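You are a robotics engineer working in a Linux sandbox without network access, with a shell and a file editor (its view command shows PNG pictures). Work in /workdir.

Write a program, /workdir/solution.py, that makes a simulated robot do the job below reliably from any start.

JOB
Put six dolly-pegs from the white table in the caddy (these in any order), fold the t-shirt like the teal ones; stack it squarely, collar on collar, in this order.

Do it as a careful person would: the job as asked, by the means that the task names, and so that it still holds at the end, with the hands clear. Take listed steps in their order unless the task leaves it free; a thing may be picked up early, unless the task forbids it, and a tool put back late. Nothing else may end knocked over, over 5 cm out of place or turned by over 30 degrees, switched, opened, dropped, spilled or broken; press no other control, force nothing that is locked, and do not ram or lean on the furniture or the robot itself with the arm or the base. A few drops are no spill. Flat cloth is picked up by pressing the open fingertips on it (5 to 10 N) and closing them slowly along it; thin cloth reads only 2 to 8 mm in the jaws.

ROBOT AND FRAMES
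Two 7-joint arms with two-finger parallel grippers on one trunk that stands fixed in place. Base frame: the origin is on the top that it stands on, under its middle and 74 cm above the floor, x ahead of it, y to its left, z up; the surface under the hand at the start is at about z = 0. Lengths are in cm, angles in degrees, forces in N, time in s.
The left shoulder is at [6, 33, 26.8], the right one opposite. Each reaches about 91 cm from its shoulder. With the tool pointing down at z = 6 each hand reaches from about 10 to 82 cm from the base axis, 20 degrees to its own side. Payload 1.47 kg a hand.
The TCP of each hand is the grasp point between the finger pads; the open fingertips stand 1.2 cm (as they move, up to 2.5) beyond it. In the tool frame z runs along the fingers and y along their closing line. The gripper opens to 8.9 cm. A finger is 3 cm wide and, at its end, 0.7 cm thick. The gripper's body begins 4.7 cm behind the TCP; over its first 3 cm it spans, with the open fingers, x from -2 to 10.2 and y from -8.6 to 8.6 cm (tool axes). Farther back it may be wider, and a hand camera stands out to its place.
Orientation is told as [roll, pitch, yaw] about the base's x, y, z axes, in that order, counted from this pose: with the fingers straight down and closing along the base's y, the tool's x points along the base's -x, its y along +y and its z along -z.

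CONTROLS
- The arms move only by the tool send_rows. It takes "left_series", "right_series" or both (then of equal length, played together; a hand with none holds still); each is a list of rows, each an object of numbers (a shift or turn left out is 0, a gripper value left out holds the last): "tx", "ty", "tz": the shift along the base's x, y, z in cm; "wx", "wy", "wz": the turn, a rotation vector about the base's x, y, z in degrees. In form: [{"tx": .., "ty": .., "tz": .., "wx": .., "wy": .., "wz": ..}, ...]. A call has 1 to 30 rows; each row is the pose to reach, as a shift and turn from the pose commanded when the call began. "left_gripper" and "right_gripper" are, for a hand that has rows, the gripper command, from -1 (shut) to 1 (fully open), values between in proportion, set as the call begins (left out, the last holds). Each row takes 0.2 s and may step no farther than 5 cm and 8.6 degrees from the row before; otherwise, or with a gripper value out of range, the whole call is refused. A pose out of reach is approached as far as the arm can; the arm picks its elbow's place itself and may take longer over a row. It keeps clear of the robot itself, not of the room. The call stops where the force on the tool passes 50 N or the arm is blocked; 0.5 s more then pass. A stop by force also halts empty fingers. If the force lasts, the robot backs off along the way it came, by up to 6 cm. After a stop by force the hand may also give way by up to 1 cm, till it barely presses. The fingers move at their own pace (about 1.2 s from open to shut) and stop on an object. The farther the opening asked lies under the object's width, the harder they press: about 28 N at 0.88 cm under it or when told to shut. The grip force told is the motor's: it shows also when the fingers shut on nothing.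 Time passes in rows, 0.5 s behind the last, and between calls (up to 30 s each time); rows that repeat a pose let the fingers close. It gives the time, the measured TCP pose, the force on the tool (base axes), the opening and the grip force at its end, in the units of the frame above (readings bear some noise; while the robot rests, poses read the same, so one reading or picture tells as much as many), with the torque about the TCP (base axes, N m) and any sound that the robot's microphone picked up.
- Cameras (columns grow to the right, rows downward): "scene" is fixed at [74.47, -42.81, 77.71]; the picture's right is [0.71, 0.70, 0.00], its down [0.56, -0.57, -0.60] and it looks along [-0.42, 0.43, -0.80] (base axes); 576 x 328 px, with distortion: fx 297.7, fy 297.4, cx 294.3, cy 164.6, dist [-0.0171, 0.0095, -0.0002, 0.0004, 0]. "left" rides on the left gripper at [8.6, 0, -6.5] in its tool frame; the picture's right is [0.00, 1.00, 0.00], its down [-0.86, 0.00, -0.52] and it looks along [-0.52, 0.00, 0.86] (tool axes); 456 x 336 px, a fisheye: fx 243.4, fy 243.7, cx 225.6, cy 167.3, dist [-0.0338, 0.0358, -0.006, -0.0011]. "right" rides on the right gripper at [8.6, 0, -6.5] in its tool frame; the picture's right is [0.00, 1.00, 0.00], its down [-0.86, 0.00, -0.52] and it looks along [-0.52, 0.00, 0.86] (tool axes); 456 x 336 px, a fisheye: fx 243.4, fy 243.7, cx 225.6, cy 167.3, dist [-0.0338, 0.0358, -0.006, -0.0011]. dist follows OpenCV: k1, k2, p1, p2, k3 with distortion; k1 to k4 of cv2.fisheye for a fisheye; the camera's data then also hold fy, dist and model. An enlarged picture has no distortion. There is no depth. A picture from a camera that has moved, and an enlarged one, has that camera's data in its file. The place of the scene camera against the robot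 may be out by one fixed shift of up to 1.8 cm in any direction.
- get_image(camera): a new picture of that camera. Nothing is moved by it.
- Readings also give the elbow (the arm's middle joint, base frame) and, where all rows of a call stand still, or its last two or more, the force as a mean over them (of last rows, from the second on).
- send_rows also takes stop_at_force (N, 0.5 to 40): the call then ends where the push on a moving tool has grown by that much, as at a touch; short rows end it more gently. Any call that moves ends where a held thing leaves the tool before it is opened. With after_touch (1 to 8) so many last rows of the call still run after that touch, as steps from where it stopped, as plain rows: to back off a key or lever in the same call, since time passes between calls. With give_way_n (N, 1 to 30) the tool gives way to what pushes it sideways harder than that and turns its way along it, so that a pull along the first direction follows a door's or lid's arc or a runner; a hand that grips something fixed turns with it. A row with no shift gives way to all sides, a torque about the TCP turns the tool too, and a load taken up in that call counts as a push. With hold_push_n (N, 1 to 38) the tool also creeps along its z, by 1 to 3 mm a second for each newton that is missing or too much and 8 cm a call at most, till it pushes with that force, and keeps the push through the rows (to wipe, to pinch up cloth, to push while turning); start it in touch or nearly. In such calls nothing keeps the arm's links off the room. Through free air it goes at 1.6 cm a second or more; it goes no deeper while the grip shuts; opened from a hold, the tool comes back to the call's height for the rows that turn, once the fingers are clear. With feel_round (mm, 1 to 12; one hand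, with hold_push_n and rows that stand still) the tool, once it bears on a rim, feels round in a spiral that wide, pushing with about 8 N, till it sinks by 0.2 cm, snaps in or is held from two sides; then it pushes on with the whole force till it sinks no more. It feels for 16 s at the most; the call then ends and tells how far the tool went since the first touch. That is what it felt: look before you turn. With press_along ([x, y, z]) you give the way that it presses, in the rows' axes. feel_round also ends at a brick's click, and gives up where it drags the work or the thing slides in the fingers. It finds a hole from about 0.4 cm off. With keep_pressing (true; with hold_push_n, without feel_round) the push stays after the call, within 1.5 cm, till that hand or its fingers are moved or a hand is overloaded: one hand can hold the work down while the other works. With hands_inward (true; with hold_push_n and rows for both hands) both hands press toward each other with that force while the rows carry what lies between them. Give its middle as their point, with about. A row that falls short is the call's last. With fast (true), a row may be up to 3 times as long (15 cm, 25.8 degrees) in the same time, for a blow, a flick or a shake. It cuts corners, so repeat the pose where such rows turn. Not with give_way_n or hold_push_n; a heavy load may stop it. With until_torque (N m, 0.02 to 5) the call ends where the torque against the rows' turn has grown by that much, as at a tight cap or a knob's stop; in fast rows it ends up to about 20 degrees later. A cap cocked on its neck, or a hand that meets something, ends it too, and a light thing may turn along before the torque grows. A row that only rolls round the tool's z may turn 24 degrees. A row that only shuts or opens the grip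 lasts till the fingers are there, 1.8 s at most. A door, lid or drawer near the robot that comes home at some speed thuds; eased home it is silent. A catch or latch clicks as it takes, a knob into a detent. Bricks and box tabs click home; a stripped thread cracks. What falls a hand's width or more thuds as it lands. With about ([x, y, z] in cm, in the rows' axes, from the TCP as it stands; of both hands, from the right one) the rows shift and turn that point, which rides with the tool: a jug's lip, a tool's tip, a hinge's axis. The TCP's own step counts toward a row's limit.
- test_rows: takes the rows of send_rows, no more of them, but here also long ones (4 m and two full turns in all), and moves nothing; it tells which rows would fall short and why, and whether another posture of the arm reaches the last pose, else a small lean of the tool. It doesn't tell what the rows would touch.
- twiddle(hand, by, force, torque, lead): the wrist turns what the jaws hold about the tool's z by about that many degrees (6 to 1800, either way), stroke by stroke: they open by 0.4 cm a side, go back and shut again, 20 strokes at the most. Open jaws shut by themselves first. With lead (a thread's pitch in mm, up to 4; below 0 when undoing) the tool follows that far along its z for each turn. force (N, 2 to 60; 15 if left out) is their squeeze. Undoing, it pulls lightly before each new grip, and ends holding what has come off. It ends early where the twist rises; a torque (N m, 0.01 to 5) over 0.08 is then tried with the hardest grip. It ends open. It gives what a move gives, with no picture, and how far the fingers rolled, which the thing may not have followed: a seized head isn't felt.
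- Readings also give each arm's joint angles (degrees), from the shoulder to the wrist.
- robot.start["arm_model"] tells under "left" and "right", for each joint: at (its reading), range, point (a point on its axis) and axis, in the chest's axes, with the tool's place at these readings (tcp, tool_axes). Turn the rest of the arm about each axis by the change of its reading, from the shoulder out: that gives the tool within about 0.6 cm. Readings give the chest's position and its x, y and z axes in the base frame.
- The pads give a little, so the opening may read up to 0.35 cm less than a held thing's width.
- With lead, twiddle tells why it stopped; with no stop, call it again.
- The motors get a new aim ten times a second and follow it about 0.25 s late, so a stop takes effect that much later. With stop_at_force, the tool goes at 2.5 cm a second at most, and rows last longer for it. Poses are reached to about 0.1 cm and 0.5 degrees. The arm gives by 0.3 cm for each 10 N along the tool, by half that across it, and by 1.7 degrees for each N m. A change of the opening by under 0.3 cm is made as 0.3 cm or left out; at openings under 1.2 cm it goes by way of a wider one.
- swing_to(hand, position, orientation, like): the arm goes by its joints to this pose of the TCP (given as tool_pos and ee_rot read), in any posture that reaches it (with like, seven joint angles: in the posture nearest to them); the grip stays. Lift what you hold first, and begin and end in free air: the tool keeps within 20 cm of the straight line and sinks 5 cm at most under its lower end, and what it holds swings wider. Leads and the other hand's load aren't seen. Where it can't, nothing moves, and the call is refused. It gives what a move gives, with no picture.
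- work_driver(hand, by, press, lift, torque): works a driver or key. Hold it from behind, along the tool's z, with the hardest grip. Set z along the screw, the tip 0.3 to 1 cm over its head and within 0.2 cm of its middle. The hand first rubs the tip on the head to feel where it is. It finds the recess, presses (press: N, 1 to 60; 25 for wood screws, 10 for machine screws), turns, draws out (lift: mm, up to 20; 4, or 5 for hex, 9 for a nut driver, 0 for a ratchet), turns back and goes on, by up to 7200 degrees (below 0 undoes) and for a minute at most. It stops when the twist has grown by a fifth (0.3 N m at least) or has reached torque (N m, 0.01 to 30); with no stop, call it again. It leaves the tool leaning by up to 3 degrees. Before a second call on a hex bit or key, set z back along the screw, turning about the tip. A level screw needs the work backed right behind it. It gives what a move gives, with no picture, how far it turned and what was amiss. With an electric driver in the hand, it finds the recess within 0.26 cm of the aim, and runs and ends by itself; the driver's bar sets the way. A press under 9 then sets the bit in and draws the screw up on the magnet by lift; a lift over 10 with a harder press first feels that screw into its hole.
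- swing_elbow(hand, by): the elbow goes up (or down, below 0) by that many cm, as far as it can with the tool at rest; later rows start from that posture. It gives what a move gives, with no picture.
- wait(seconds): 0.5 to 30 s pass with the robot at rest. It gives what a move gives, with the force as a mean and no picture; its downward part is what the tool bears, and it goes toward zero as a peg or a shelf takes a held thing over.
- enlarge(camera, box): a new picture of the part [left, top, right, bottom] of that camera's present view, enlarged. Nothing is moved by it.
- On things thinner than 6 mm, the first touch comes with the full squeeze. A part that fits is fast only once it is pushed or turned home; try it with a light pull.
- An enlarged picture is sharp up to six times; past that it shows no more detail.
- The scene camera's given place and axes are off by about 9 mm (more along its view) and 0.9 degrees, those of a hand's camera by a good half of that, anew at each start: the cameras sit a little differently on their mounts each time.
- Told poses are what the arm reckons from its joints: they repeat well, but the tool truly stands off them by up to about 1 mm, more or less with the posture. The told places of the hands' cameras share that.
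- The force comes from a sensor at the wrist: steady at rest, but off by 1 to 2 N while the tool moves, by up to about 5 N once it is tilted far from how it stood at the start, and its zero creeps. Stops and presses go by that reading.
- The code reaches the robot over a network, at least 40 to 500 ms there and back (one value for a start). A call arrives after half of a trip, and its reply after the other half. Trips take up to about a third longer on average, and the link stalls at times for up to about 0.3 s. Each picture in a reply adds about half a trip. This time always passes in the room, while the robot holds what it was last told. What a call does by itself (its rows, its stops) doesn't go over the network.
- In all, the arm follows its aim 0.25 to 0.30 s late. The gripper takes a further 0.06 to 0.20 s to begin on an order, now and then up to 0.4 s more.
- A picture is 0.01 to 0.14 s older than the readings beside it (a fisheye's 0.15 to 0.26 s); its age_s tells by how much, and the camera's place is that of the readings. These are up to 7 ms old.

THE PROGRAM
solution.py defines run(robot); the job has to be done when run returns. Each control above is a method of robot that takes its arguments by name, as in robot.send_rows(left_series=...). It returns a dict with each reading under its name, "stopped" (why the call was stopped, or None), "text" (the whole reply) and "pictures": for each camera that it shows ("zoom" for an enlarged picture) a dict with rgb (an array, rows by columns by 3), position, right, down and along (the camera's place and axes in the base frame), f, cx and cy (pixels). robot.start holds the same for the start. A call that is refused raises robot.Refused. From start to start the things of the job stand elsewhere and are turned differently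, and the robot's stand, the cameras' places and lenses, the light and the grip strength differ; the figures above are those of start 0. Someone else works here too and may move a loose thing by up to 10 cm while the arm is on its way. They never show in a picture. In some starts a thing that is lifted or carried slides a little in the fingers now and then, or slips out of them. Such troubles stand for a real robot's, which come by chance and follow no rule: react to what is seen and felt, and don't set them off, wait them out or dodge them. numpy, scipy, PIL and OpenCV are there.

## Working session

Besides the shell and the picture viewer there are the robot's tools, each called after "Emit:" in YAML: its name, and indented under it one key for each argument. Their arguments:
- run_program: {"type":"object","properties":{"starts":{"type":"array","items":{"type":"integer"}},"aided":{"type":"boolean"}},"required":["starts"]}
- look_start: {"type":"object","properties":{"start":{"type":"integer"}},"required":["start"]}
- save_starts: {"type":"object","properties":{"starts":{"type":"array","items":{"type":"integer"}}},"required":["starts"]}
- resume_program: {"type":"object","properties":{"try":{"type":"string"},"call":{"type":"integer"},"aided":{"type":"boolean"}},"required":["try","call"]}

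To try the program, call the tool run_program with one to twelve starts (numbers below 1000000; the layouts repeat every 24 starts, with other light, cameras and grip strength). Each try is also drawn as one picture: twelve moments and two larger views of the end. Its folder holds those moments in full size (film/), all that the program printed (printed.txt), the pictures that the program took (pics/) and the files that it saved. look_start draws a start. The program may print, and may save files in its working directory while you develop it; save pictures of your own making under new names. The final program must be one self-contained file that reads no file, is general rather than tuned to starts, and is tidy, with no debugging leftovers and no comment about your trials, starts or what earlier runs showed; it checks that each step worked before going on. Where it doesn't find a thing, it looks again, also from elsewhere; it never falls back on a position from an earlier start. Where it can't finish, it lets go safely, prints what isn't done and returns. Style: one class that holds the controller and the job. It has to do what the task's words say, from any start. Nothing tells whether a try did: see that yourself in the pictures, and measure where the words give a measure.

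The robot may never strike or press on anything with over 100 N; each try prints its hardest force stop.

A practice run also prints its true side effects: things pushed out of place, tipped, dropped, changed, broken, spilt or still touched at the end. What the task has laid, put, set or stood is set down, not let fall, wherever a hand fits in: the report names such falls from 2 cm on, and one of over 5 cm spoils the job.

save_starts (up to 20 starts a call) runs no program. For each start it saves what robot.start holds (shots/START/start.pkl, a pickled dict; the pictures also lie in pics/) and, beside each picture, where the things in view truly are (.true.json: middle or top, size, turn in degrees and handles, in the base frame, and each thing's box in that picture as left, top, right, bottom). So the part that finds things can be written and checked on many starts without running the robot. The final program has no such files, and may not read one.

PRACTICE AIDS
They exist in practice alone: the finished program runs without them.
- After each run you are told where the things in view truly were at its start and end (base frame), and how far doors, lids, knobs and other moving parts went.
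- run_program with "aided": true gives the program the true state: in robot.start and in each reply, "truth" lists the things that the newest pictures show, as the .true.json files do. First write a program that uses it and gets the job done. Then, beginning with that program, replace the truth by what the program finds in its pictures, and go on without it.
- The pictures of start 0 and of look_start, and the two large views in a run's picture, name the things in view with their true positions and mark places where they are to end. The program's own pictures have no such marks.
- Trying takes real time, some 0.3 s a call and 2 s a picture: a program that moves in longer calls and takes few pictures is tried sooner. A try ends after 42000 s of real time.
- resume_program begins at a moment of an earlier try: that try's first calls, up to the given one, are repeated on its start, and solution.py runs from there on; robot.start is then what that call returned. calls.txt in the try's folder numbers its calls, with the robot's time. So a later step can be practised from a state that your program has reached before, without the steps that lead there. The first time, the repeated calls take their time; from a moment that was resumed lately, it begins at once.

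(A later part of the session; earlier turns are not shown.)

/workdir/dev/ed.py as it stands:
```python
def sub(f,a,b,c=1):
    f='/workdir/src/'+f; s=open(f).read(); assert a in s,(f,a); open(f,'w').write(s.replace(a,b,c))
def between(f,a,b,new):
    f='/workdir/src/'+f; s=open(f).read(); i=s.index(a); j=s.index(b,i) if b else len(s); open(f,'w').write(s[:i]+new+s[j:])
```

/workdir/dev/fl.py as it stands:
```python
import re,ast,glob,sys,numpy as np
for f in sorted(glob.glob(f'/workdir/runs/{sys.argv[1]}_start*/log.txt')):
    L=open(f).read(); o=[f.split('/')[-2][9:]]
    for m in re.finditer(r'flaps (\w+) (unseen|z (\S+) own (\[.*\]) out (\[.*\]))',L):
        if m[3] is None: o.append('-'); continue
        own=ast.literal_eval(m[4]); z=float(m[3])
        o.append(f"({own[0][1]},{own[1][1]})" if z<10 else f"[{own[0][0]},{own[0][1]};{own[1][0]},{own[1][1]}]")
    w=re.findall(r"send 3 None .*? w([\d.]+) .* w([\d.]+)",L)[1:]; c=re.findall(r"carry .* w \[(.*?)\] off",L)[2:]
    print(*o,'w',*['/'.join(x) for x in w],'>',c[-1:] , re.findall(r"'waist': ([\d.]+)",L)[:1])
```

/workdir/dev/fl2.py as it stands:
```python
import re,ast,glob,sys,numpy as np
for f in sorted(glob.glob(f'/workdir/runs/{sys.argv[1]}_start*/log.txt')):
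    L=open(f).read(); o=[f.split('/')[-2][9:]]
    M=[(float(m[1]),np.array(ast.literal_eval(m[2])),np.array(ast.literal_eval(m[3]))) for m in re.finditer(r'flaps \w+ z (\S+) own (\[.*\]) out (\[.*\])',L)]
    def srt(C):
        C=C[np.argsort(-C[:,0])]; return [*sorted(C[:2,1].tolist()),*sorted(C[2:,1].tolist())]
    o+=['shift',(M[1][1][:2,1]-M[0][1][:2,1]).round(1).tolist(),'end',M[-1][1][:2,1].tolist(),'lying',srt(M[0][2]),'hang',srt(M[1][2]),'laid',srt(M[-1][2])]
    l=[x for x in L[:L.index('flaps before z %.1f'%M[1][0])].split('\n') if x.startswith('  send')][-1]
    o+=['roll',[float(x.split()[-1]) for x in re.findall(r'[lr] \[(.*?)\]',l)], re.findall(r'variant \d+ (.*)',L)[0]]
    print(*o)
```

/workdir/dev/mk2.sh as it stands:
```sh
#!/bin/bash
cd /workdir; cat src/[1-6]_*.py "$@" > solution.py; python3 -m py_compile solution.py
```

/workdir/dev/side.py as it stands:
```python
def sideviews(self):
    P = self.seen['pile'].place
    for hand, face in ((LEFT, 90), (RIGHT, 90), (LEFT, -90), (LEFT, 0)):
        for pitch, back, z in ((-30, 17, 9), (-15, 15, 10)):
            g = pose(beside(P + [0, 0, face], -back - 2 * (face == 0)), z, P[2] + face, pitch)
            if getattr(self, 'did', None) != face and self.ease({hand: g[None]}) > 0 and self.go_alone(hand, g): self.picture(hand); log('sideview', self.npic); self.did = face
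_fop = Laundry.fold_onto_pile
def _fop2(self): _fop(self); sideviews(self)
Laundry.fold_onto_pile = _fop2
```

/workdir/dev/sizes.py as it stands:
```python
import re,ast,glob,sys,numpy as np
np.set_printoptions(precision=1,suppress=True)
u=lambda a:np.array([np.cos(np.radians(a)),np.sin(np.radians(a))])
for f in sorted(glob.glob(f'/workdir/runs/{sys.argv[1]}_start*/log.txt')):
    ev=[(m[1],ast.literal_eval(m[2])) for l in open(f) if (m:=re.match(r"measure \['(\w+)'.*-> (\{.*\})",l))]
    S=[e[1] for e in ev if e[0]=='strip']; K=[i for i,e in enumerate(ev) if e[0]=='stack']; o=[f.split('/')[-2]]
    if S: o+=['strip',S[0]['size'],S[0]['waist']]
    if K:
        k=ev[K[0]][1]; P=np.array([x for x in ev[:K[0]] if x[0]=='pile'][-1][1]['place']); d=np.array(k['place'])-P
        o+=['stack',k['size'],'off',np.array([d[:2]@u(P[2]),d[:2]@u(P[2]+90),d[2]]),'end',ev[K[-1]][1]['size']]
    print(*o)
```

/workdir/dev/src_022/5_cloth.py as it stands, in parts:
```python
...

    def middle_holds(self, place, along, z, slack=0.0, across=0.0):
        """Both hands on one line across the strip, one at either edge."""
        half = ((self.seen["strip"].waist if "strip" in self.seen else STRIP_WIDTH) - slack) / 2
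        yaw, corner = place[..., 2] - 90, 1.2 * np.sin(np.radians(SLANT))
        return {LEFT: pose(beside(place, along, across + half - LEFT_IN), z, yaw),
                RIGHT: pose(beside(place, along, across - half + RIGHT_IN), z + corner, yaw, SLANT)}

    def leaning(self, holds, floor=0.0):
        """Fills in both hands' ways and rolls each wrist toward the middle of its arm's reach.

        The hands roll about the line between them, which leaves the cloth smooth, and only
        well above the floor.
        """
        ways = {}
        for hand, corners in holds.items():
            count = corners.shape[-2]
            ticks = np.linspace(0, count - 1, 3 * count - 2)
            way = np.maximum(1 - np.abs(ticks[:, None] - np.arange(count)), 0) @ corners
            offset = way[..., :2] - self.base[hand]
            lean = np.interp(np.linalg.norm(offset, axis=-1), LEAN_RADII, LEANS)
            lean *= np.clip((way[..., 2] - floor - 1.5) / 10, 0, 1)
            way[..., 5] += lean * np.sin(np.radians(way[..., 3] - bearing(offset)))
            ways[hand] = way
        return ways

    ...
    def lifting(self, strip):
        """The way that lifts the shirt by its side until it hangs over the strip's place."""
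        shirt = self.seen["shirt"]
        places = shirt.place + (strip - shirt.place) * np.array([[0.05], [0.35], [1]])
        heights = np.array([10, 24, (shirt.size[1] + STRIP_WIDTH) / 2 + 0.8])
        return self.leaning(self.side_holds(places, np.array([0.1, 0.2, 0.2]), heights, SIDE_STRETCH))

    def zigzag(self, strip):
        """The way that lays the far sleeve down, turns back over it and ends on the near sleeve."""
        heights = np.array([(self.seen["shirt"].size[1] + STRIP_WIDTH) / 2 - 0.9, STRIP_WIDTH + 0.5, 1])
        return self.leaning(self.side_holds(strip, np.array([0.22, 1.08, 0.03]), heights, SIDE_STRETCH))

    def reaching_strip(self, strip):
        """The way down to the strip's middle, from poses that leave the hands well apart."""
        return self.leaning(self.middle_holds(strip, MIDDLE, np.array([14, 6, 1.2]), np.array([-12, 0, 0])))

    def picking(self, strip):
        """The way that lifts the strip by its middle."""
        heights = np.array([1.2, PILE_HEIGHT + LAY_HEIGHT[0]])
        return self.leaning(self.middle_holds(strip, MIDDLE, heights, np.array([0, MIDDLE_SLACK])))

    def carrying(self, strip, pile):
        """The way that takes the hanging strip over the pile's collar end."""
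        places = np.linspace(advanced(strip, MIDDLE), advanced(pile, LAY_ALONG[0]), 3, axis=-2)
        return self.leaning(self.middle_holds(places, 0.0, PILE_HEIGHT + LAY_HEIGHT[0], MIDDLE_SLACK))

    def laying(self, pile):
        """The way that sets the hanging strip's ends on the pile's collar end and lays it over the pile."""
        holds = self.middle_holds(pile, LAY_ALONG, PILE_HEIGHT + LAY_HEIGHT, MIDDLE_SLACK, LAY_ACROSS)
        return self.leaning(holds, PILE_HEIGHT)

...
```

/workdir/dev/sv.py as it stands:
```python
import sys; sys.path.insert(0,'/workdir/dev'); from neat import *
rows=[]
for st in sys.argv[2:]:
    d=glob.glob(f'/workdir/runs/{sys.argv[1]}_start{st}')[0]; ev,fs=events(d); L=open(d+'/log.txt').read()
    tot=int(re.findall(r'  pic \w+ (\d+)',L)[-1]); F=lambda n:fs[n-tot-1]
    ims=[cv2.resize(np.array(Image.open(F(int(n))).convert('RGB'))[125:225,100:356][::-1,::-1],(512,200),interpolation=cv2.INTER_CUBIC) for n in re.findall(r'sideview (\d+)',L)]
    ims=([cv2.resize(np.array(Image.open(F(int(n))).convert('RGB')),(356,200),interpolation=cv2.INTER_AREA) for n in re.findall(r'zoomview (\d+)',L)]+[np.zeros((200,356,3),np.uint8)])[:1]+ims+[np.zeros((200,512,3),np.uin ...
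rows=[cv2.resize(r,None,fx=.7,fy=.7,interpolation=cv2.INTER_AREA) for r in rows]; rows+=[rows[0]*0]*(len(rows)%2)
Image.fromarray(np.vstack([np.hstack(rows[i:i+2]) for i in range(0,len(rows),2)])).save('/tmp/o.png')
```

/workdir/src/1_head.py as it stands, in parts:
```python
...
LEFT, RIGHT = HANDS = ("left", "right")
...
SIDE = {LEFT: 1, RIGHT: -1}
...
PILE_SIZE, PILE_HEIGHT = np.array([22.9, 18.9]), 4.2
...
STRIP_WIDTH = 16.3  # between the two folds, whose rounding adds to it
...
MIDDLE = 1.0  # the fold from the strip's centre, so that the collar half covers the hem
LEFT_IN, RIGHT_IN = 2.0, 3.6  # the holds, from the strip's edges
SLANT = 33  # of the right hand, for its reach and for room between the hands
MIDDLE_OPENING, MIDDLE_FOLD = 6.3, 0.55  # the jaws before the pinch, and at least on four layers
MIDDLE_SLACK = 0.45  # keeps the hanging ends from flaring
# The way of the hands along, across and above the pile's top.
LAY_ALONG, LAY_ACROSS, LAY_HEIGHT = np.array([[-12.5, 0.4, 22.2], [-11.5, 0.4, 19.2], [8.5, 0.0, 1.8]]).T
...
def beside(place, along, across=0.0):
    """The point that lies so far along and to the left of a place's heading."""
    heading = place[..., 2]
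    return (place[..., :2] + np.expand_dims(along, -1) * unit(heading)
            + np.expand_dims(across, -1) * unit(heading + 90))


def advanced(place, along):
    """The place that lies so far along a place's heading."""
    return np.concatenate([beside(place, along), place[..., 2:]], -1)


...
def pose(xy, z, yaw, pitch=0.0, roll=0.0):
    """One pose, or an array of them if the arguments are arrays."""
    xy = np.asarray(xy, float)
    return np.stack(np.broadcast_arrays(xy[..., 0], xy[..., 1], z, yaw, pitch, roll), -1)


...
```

```bash
cd /workdir; sed -i "s/    o+=\['roll'.*/    o+=re.findall(r': ([-\\\\d.]+)',re.findall(r'variant \\\\d+ (.*)',L)[0])/" dev/fl2.py; python3 dev/fl2.py 030; python3 dev/sizes.py 030 | sed 's/ end.*//';  python3 dev/neat.py 030 48 49 51 52 54 56 58 62 64 65 69 71
```

```text
48 shift [-2.4, 0.4] end [-2.9, 3.1] lying [-7.9, 9.1, -7.8, 7.2] hang [-8.4, 7.9, -8.5, 7.4] laid [-7.7, 8.2, -8.8, 9.0] 1 0.5 0
49 shift [-0.4, -0.5] end [-1.6, 3.0] lying [-7.8, 9.6, -8.7, 6.3] hang [-7.0, 7.7, -8.3, 7.3] laid [-7.7, 7.9, -8.9, 8.0] 1 0.5 4
51 shift [-3.8, 0.5] end [-6.7, 2.9] lying [-9.3, 8.3, -7.7, 8.1] hang [-10.0, 6.6, -7.3, 8.6] laid [-8.1, 8.4, -7.9, 9.9]
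52 shift [-1.6, 0.1] end [-4.7, 1.8] lying [-9.5, 8.5, -5.6, 8.6] hang [-8.8, 7.2, -7.5, 9.0] laid [-7.8, 8.6, -9.7, 8.8]
54 shift [-3.0, 0.3] end [-4.1, 3.0] lying [-8.8, 8.4, -8.3, 5.0] hang [-9.1, 7.5, -9.4, 7.5] laid [-8.5, 8.4, -9.3, 6.3]
56 shift [-1.3, 0.7] end [-3.3, 3.1] lying [-7.5, 9.5, -8.1, 6.9] hang [-7.8, 7.9, -8.3, 7.5] laid [-7.6, 8.1, -8.6, 9.2] 1 0.5 4
58 shift [-2.3, 0.1] end [-4.4, 2.2] lying [-9.0, 8.4, -8.0, 7.5] hang [-9.6, 7.2, -9.2, 8.2] laid [-8.1, 8.2, -9.8, 9.1]
62 shift [-2.0, 0.1] end [-4.0, 2.7] lying [-8.8, 8.6, -7.7, 8.2] hang [-8.9, 7.2, -8.3, 7.8] laid [-8.3, 8.5, -8.6, 8.2]
64 shift [-1.2, 0.0] end [-1.9, 2.7] lying [-7.1, 9.7, -8.4, 6.5] hang [-7.0, 8.7, -10.3, 6.9] laid [-7.5, 7.9, -9.2, 7.0] 1 0.9 0
65 shift [0.0, 1.0] end [-3.3, 3.8] lying [-9.0, 9.4, -7.8, 6.0] hang [-7.0, 8.5, -6.5, 6.5] laid [-7.3, 8.1, -8.2, 6.6] 1 0.9 0
69 shift [-1.0, 0.6] end [-4.7, 2.3] lying [-8.6, 8.9, -6.9, 7.1] hang [-6.3, 7.7, -8.3, 6.8] laid [-8.2, 8.5, -8.1, 8.4] 1 0.5 4
71 shift [-2.8, -0.7] end [-4.2, 2.7] lying [-7.4, 9.5, -8.4, 6.6] hang [-7.7, 8.1, -8.6, 7.5] laid [-7.5, 8.1, -9.4, 7.7] 1 0.9 0
030_start48 strip [43.98, 16.89] 16.63 stack [22.7, 18.24] off [0.3 0.3 1.8]
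030_start49 strip [43.75, 17.03] 16.35 stack [22.58, 18.24] off [0.3 0.1 2.3]
030_start51 strip [44.18, 17.63] 17.39 stack [23.04, 21.68] off [-0.2 -0.5 -0.7]
030_start52 strip [43.96, 17.37] 16.96 stack [22.92, 19.06] off [ 0.2 -0.3  0.8]
030_start54 strip [44.02, 17.61] 17.55 stack [23.31, 19.48] off [-0.4 -0.   1.5]
030_start56 strip [43.68, 16.81] 16.31 stack [22.21, 18.38] off [0.2 0.4 1.3]
030_start58 strip [44.11, 17.32] 17.23 stack [22.39, 20.03] off [ 0.3 -0.2  0.9]
030_start62 strip [44.09, 17.34] 17.07 stack [22.53, 19.1] off [ 0.3  0.3 -0.4]
030_start64 strip [43.83, 16.54] 16.3 stack [23.14, 19.17] off [ 0. -0.  3.]
030_start65 strip [44.0, 17.58] 15.94 stack [22.79, 19.4] off [0.  0.5 1. ]
030_start69 strip [43.98, 17.38] 17.01 stack [22.57, 18.75] off [0.1 0.  1.9]
030_start71 strip [43.96, 16.58] 16.38 stack [22.51, 18.94] off [ 0.2 -0.1  1.9]
```

View /tmp/o.png

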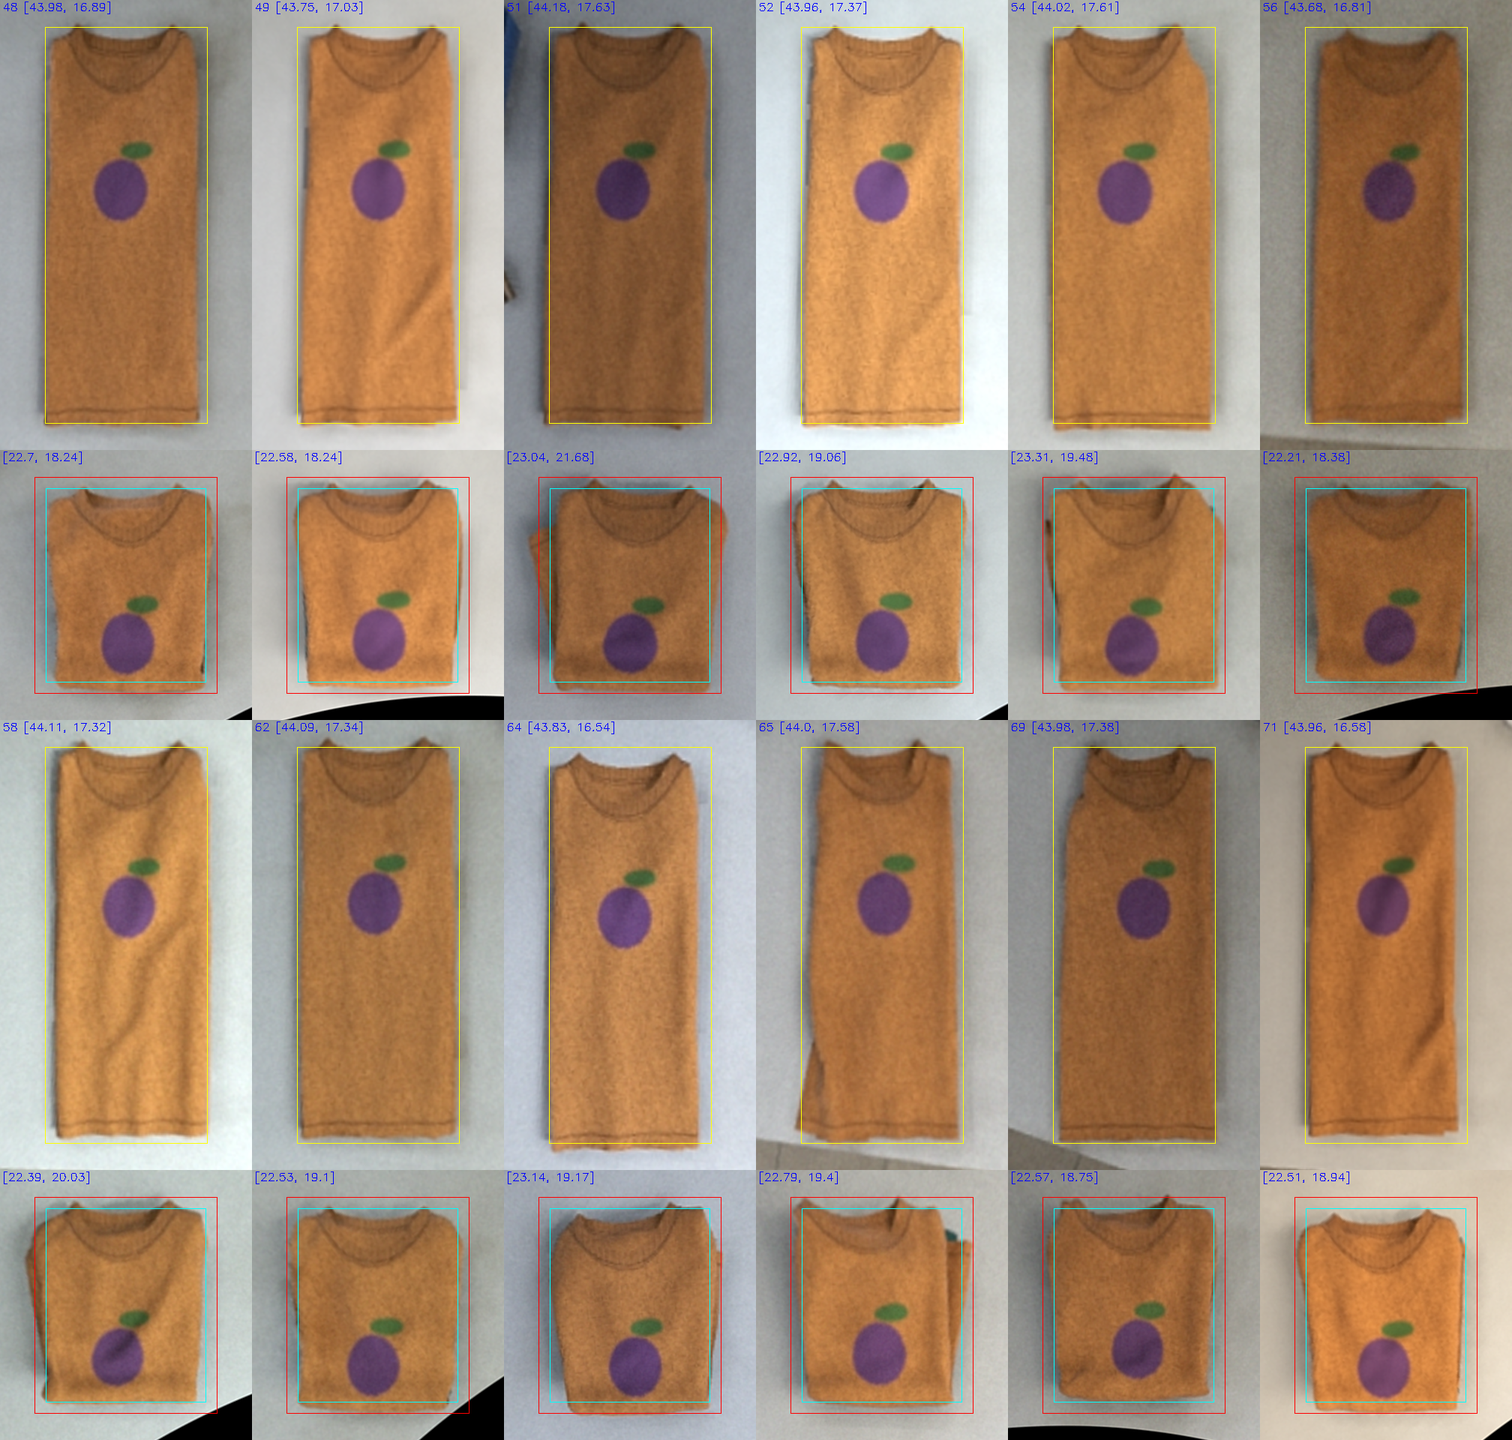

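```bash
cd /workdir; python3 dev/sv.py 030 48 49 56 69 64 71; python3 dev/fl.py 030 | grep -o "^..\| w .*" | paste - -
```

```text
48	 w 8.89/2.96 0.7/0.74 > ['0.7, 0.74'] ['16.63']
49	 w 8.88/2.96 0.68/0.72 > ['0.68, 0.68'] ['16.35']
51	 w 8.84/2.96 0.68/0.84 > ['0.68, 0.8'] ['17.39']
52	 w 8.88/2.95 0.71/0.69 > ['0.71, 0.69'] ['16.96']
54	 w 8.86/2.99 0.65/0.72 > ['0.65, 0.72'] ['17.55']
56	 w 8.88/3.0 0.73/0.76 > ['0.69, 0.73'] ['16.31']
58	 w 8.88/3.04 0.73/0.73 > ['0.69, 0.73'] ['17.23']
62	 w 8.89/2.99 0.68/0.73 > ['0.64, 0.73'] ['17.07']
64	 w 8.84/2.95 0.65/0.68 > ['0.65, 0.68'] ['16.3']
65	 w 8.88/3.0 0.76/0.64 > ['0.73, 0.64'] ['15.94']
69	 w 8.84/2.99 0.67/0.67 > ['0.64, 0.67'] ['17.01']
71	 w 8.88/2.95 0.72/0.77 > ['0.72, 0.77'] ['16.38']
```

View /tmp/o.png

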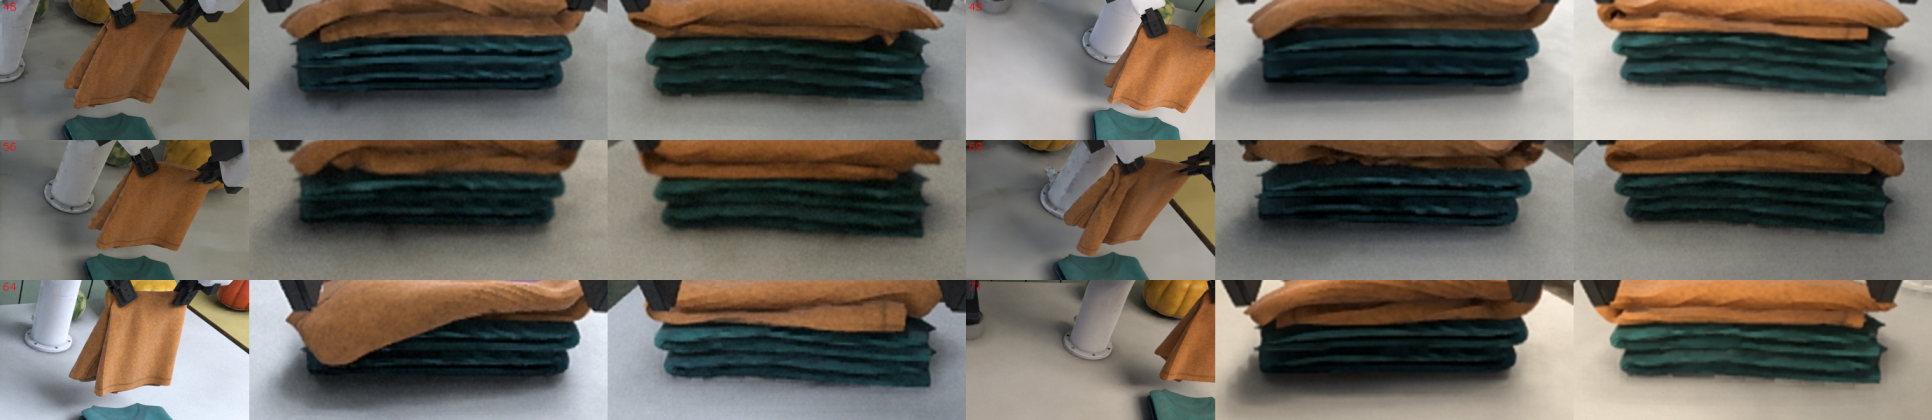

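```bash
cd /workdir && PYTHONPATH=dev python3 - <<'E'
from ed import *
sub('1_head.py','''MIDDLE_SLACK = 0.45  # keeps the hanging ends from flaring
''','''# The hanging ends tend to flare, most at the edge by which the shirt was first lifted. Against this
# the hands close in a little, the one at that edge tilts inward, and the fold is set slightly askew.
MIDDLE_SLACK, TUCK, SKEW = 0.45, 4, {-1: -2.5, 1: -1.2}
''')
sub('5_cloth.py','np.array([0.1, 0.2, 0.2])','np.array([0.1, 0.12, 0.12])')
sub('5_cloth.py','STRIP_WIDTH + 0.5, 1])','STRIP_WIDTH - 0.2, 1])')
sub('5_cloth.py','np.array([0.22, 1.08, 0.03])','np.array([0.14, 1.04, 0.03])')
between('5_cloth.py','    def middle_holds','    def leaning','''    def middle_holds(self, place, z, slack, along=0.0, across=0.0):
        """Both hands on one line across the strip, one at either edge."""
        width = max(self.seen["strip"].waist, STRIP_WIDTH - 0.6) if "strip" in self.seen else STRIP_WIDTH
        half, yaw = (width - slack) / 2, place[..., 2] - 90
        tuck = {hand: TUCK * (slack > 0) * (SIDE[hand] == self.side) for hand in HANDS}
        corner = 1.2 * np.sin(np.radians(SLANT))
        return {LEFT: pose(beside(place, along, across + half - LEFT_IN), z, yaw, -tuck[LEFT]),
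                RIGHT: pose(beside(place, along, across - half + RIGHT_IN), z + corner, yaw, SLANT + tuck[RIGHT])}

    def crease(self, strip):
        """The place of the fold that halves the strip."""
        return advanced(strip, MIDDLE) + [0, 0, SKEW[self.side]]

''')
sub('5_cloth.py','self.middle_holds(strip, MIDDLE, np.array([14, 6, 1.2]), np.array([-12, 0, 0]))','self.middle_holds(self.crease(strip), np.array([14, 6, 1.2]), np.array([-12, 0, 0]))')
sub('5_cloth.py','self.middle_holds(strip, MIDDLE, heights,','self.middle_holds(self.crease(strip), heights,')
sub('5_cloth.py','np.linspace(advanced(strip, MIDDLE),','np.linspace(self.crease(strip),')
sub('5_cloth.py','self.middle_holds(places, 0.0, PILE','self.middle_holds(places, PILE')
sub('5_cloth.py','self.middle_holds(pile, LAY_ALONG, PILE_HEIGHT + LAY_HEIGHT, MIDDLE_SLACK, LAY_ACROSS)','self.middle_holds(pile, PILE_HEIGHT + LAY_HEIGHT, MIDDLE_SLACK, LAY_ALONG, LAY_ACROSS)')
E
bash dev/mk2.sh; OPENBLAS_NUM_THREADS=1 python3 dev/t4.py | cut -c1-200 | sed 's/shirt.*gap/gap/'
```

```text
0 gap 4.0 grip 4.9 lift 2.5 zig 2.7 pick 1.4 lay 1.8 carry 2.4 push 10.2 rob 1.8 back 0.0
1 gap 4.7 grip 4.6 lift 1.9 zig 2.5 pick 1.4 lay 1.8 carry 2.3 push 11.3 rob 1.8 back 0.0
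2 gap 6.4 grip 4.9 lift 2.8 zig 3.1 pick 1.4 lay 1.8 carry 2.2 push 12.6 rob 1.6 back 0.0
3 gap 3.9 grip 4.6 lift 2.4 zig 3.1 pick 1.4 lay 1.8 carry 2.1 push 15.2 rob 1.8 back 0.0
4 gap 4.4 grip 4.7 lift 1.5 zig 3.4 pick 1.4 lay 1.8 carry 1.8 push 9.6 rob 1.8 back 0.0
5 gap 5.8 grip 4.9 lift 2.6 zig 3.5 pick 1.4 lay 1.8 carry 1.9 push 14.4 rob 1.8 back 0.0
6 gap 6.4 grip 4.9 lift 2.3 zig 2.2 pick 1.4 lay 1.8 carry 1.5 push 6.4 rob 1.8 back 3.5
7 gap 6.6 grip 4.2 lift 1.7 zig 2.1 pick 1.4 lay 1.8 carry 1.8 push 11.4 rob 1.8 back 0.0
8 gap 6.0 grip 5.3 lift 3.1 zig 3.6 pick 1.4 lay 1.8 carry 1.8 push 12.0 rob 1.8 back 0.0
9 gap 4.4 grip 5.4 lift 3.9 zig 2.2 pick 1.4 lay 1.8 carry 2.0 push 11.8 rob 1.8 back 0.0
10 gap 5.5 grip 5.2 lift 2.5 zig 2.8 pick 1.4 lay 1.8 carry 2.0 push 11.3 rob 1.3 back 0.0
11 gap 7.7 grip 4.7 lift 1.8 zig 2.9 pick 1.4 lay 1.8 carry 2.6 push 8.4 rob 1.5 back 0.0
12 gap 4.3 grip 4.7 lift 2.7 zig 3.2 pick 1.4 lay 1.8 carry 2.0 push 9.2 rob 1.8 back 0.0
13 gap 4.9 grip 6.0 lift 3.0 zig 3.9 pick 1.4 lay 1.8 carry 1.8 push 6.3 rob 1.8 back 0.0
14 gap 12.3 grip 6.8 lift 7.2 zig 3.8 pick 1.4 lay 1.8 carry 1.0 push 6.8 rob 1.1 back 0.0
15 gap 6.1 grip 4.7 lift 1.8 zig 2.9 pick 1.4 lay 1.7 carry 1.8 push 7.4 rob 0.9 back 0.0
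16 gap 6.0 grip 7.1 lift 4.8 zig 3.3 pick 1.4 lay 1.8 carry 2.2 push 15.6 rob 1.8 back 0.0
17 gap 5.7 grip -0.0 lift 1.6 zig 0.3 pick 1.4 lay 1.8 carry 1.7 push 5.2 rob 1.8 back 0.0
18 gap 4.2 grip 8.7 lift 4.6 zig 2.8 pick 1.4 lay 1.8 carry 2.1 push 16.6 rob 1.8 back 0.0
19 gap 6.5 grip 3.1 lift 1.4 zig 2.8 pick 1.4 lay 1.6 carry 1.4 push 9.2 rob 1.3 back 0.0
20 gap 5.7 grip 4.7 lift 3.7 zig 3.3 pick 1.4 lay 1.8 carry 2.5 push 13.6 rob 1.8 back 0.0
21 gap 9.7 grip 1.0 lift 2.9 zig 2.5 pick 1.4 lay 1.7 carry 1.0 push 2.0 rob 1.8 back 0.0
22 gap 4.5 grip 6.1 lift 3.2 zig 3.1 pick 1.4 lay 1.8 carry 1.9 push 8.8 rob 1.8 back 0.0
23 gap 9.0 grip 7.8 lift 6.8 zig 3.3 pick 1.4 lay 1.8 carry 2.0 push 9.6 rob 1.0 back 0.0
```

```bash
cd /workdir && bash dev/mk2.sh dev/log.py dev/side.py && tail -3 solution.py && cp -r src dev/src_031
```

```text
_fop = Laundry.fold_onto_pile
def _fop2(self): _fop(self); sideviews(self)
Laundry.fold_onto_pile = _fop2
```

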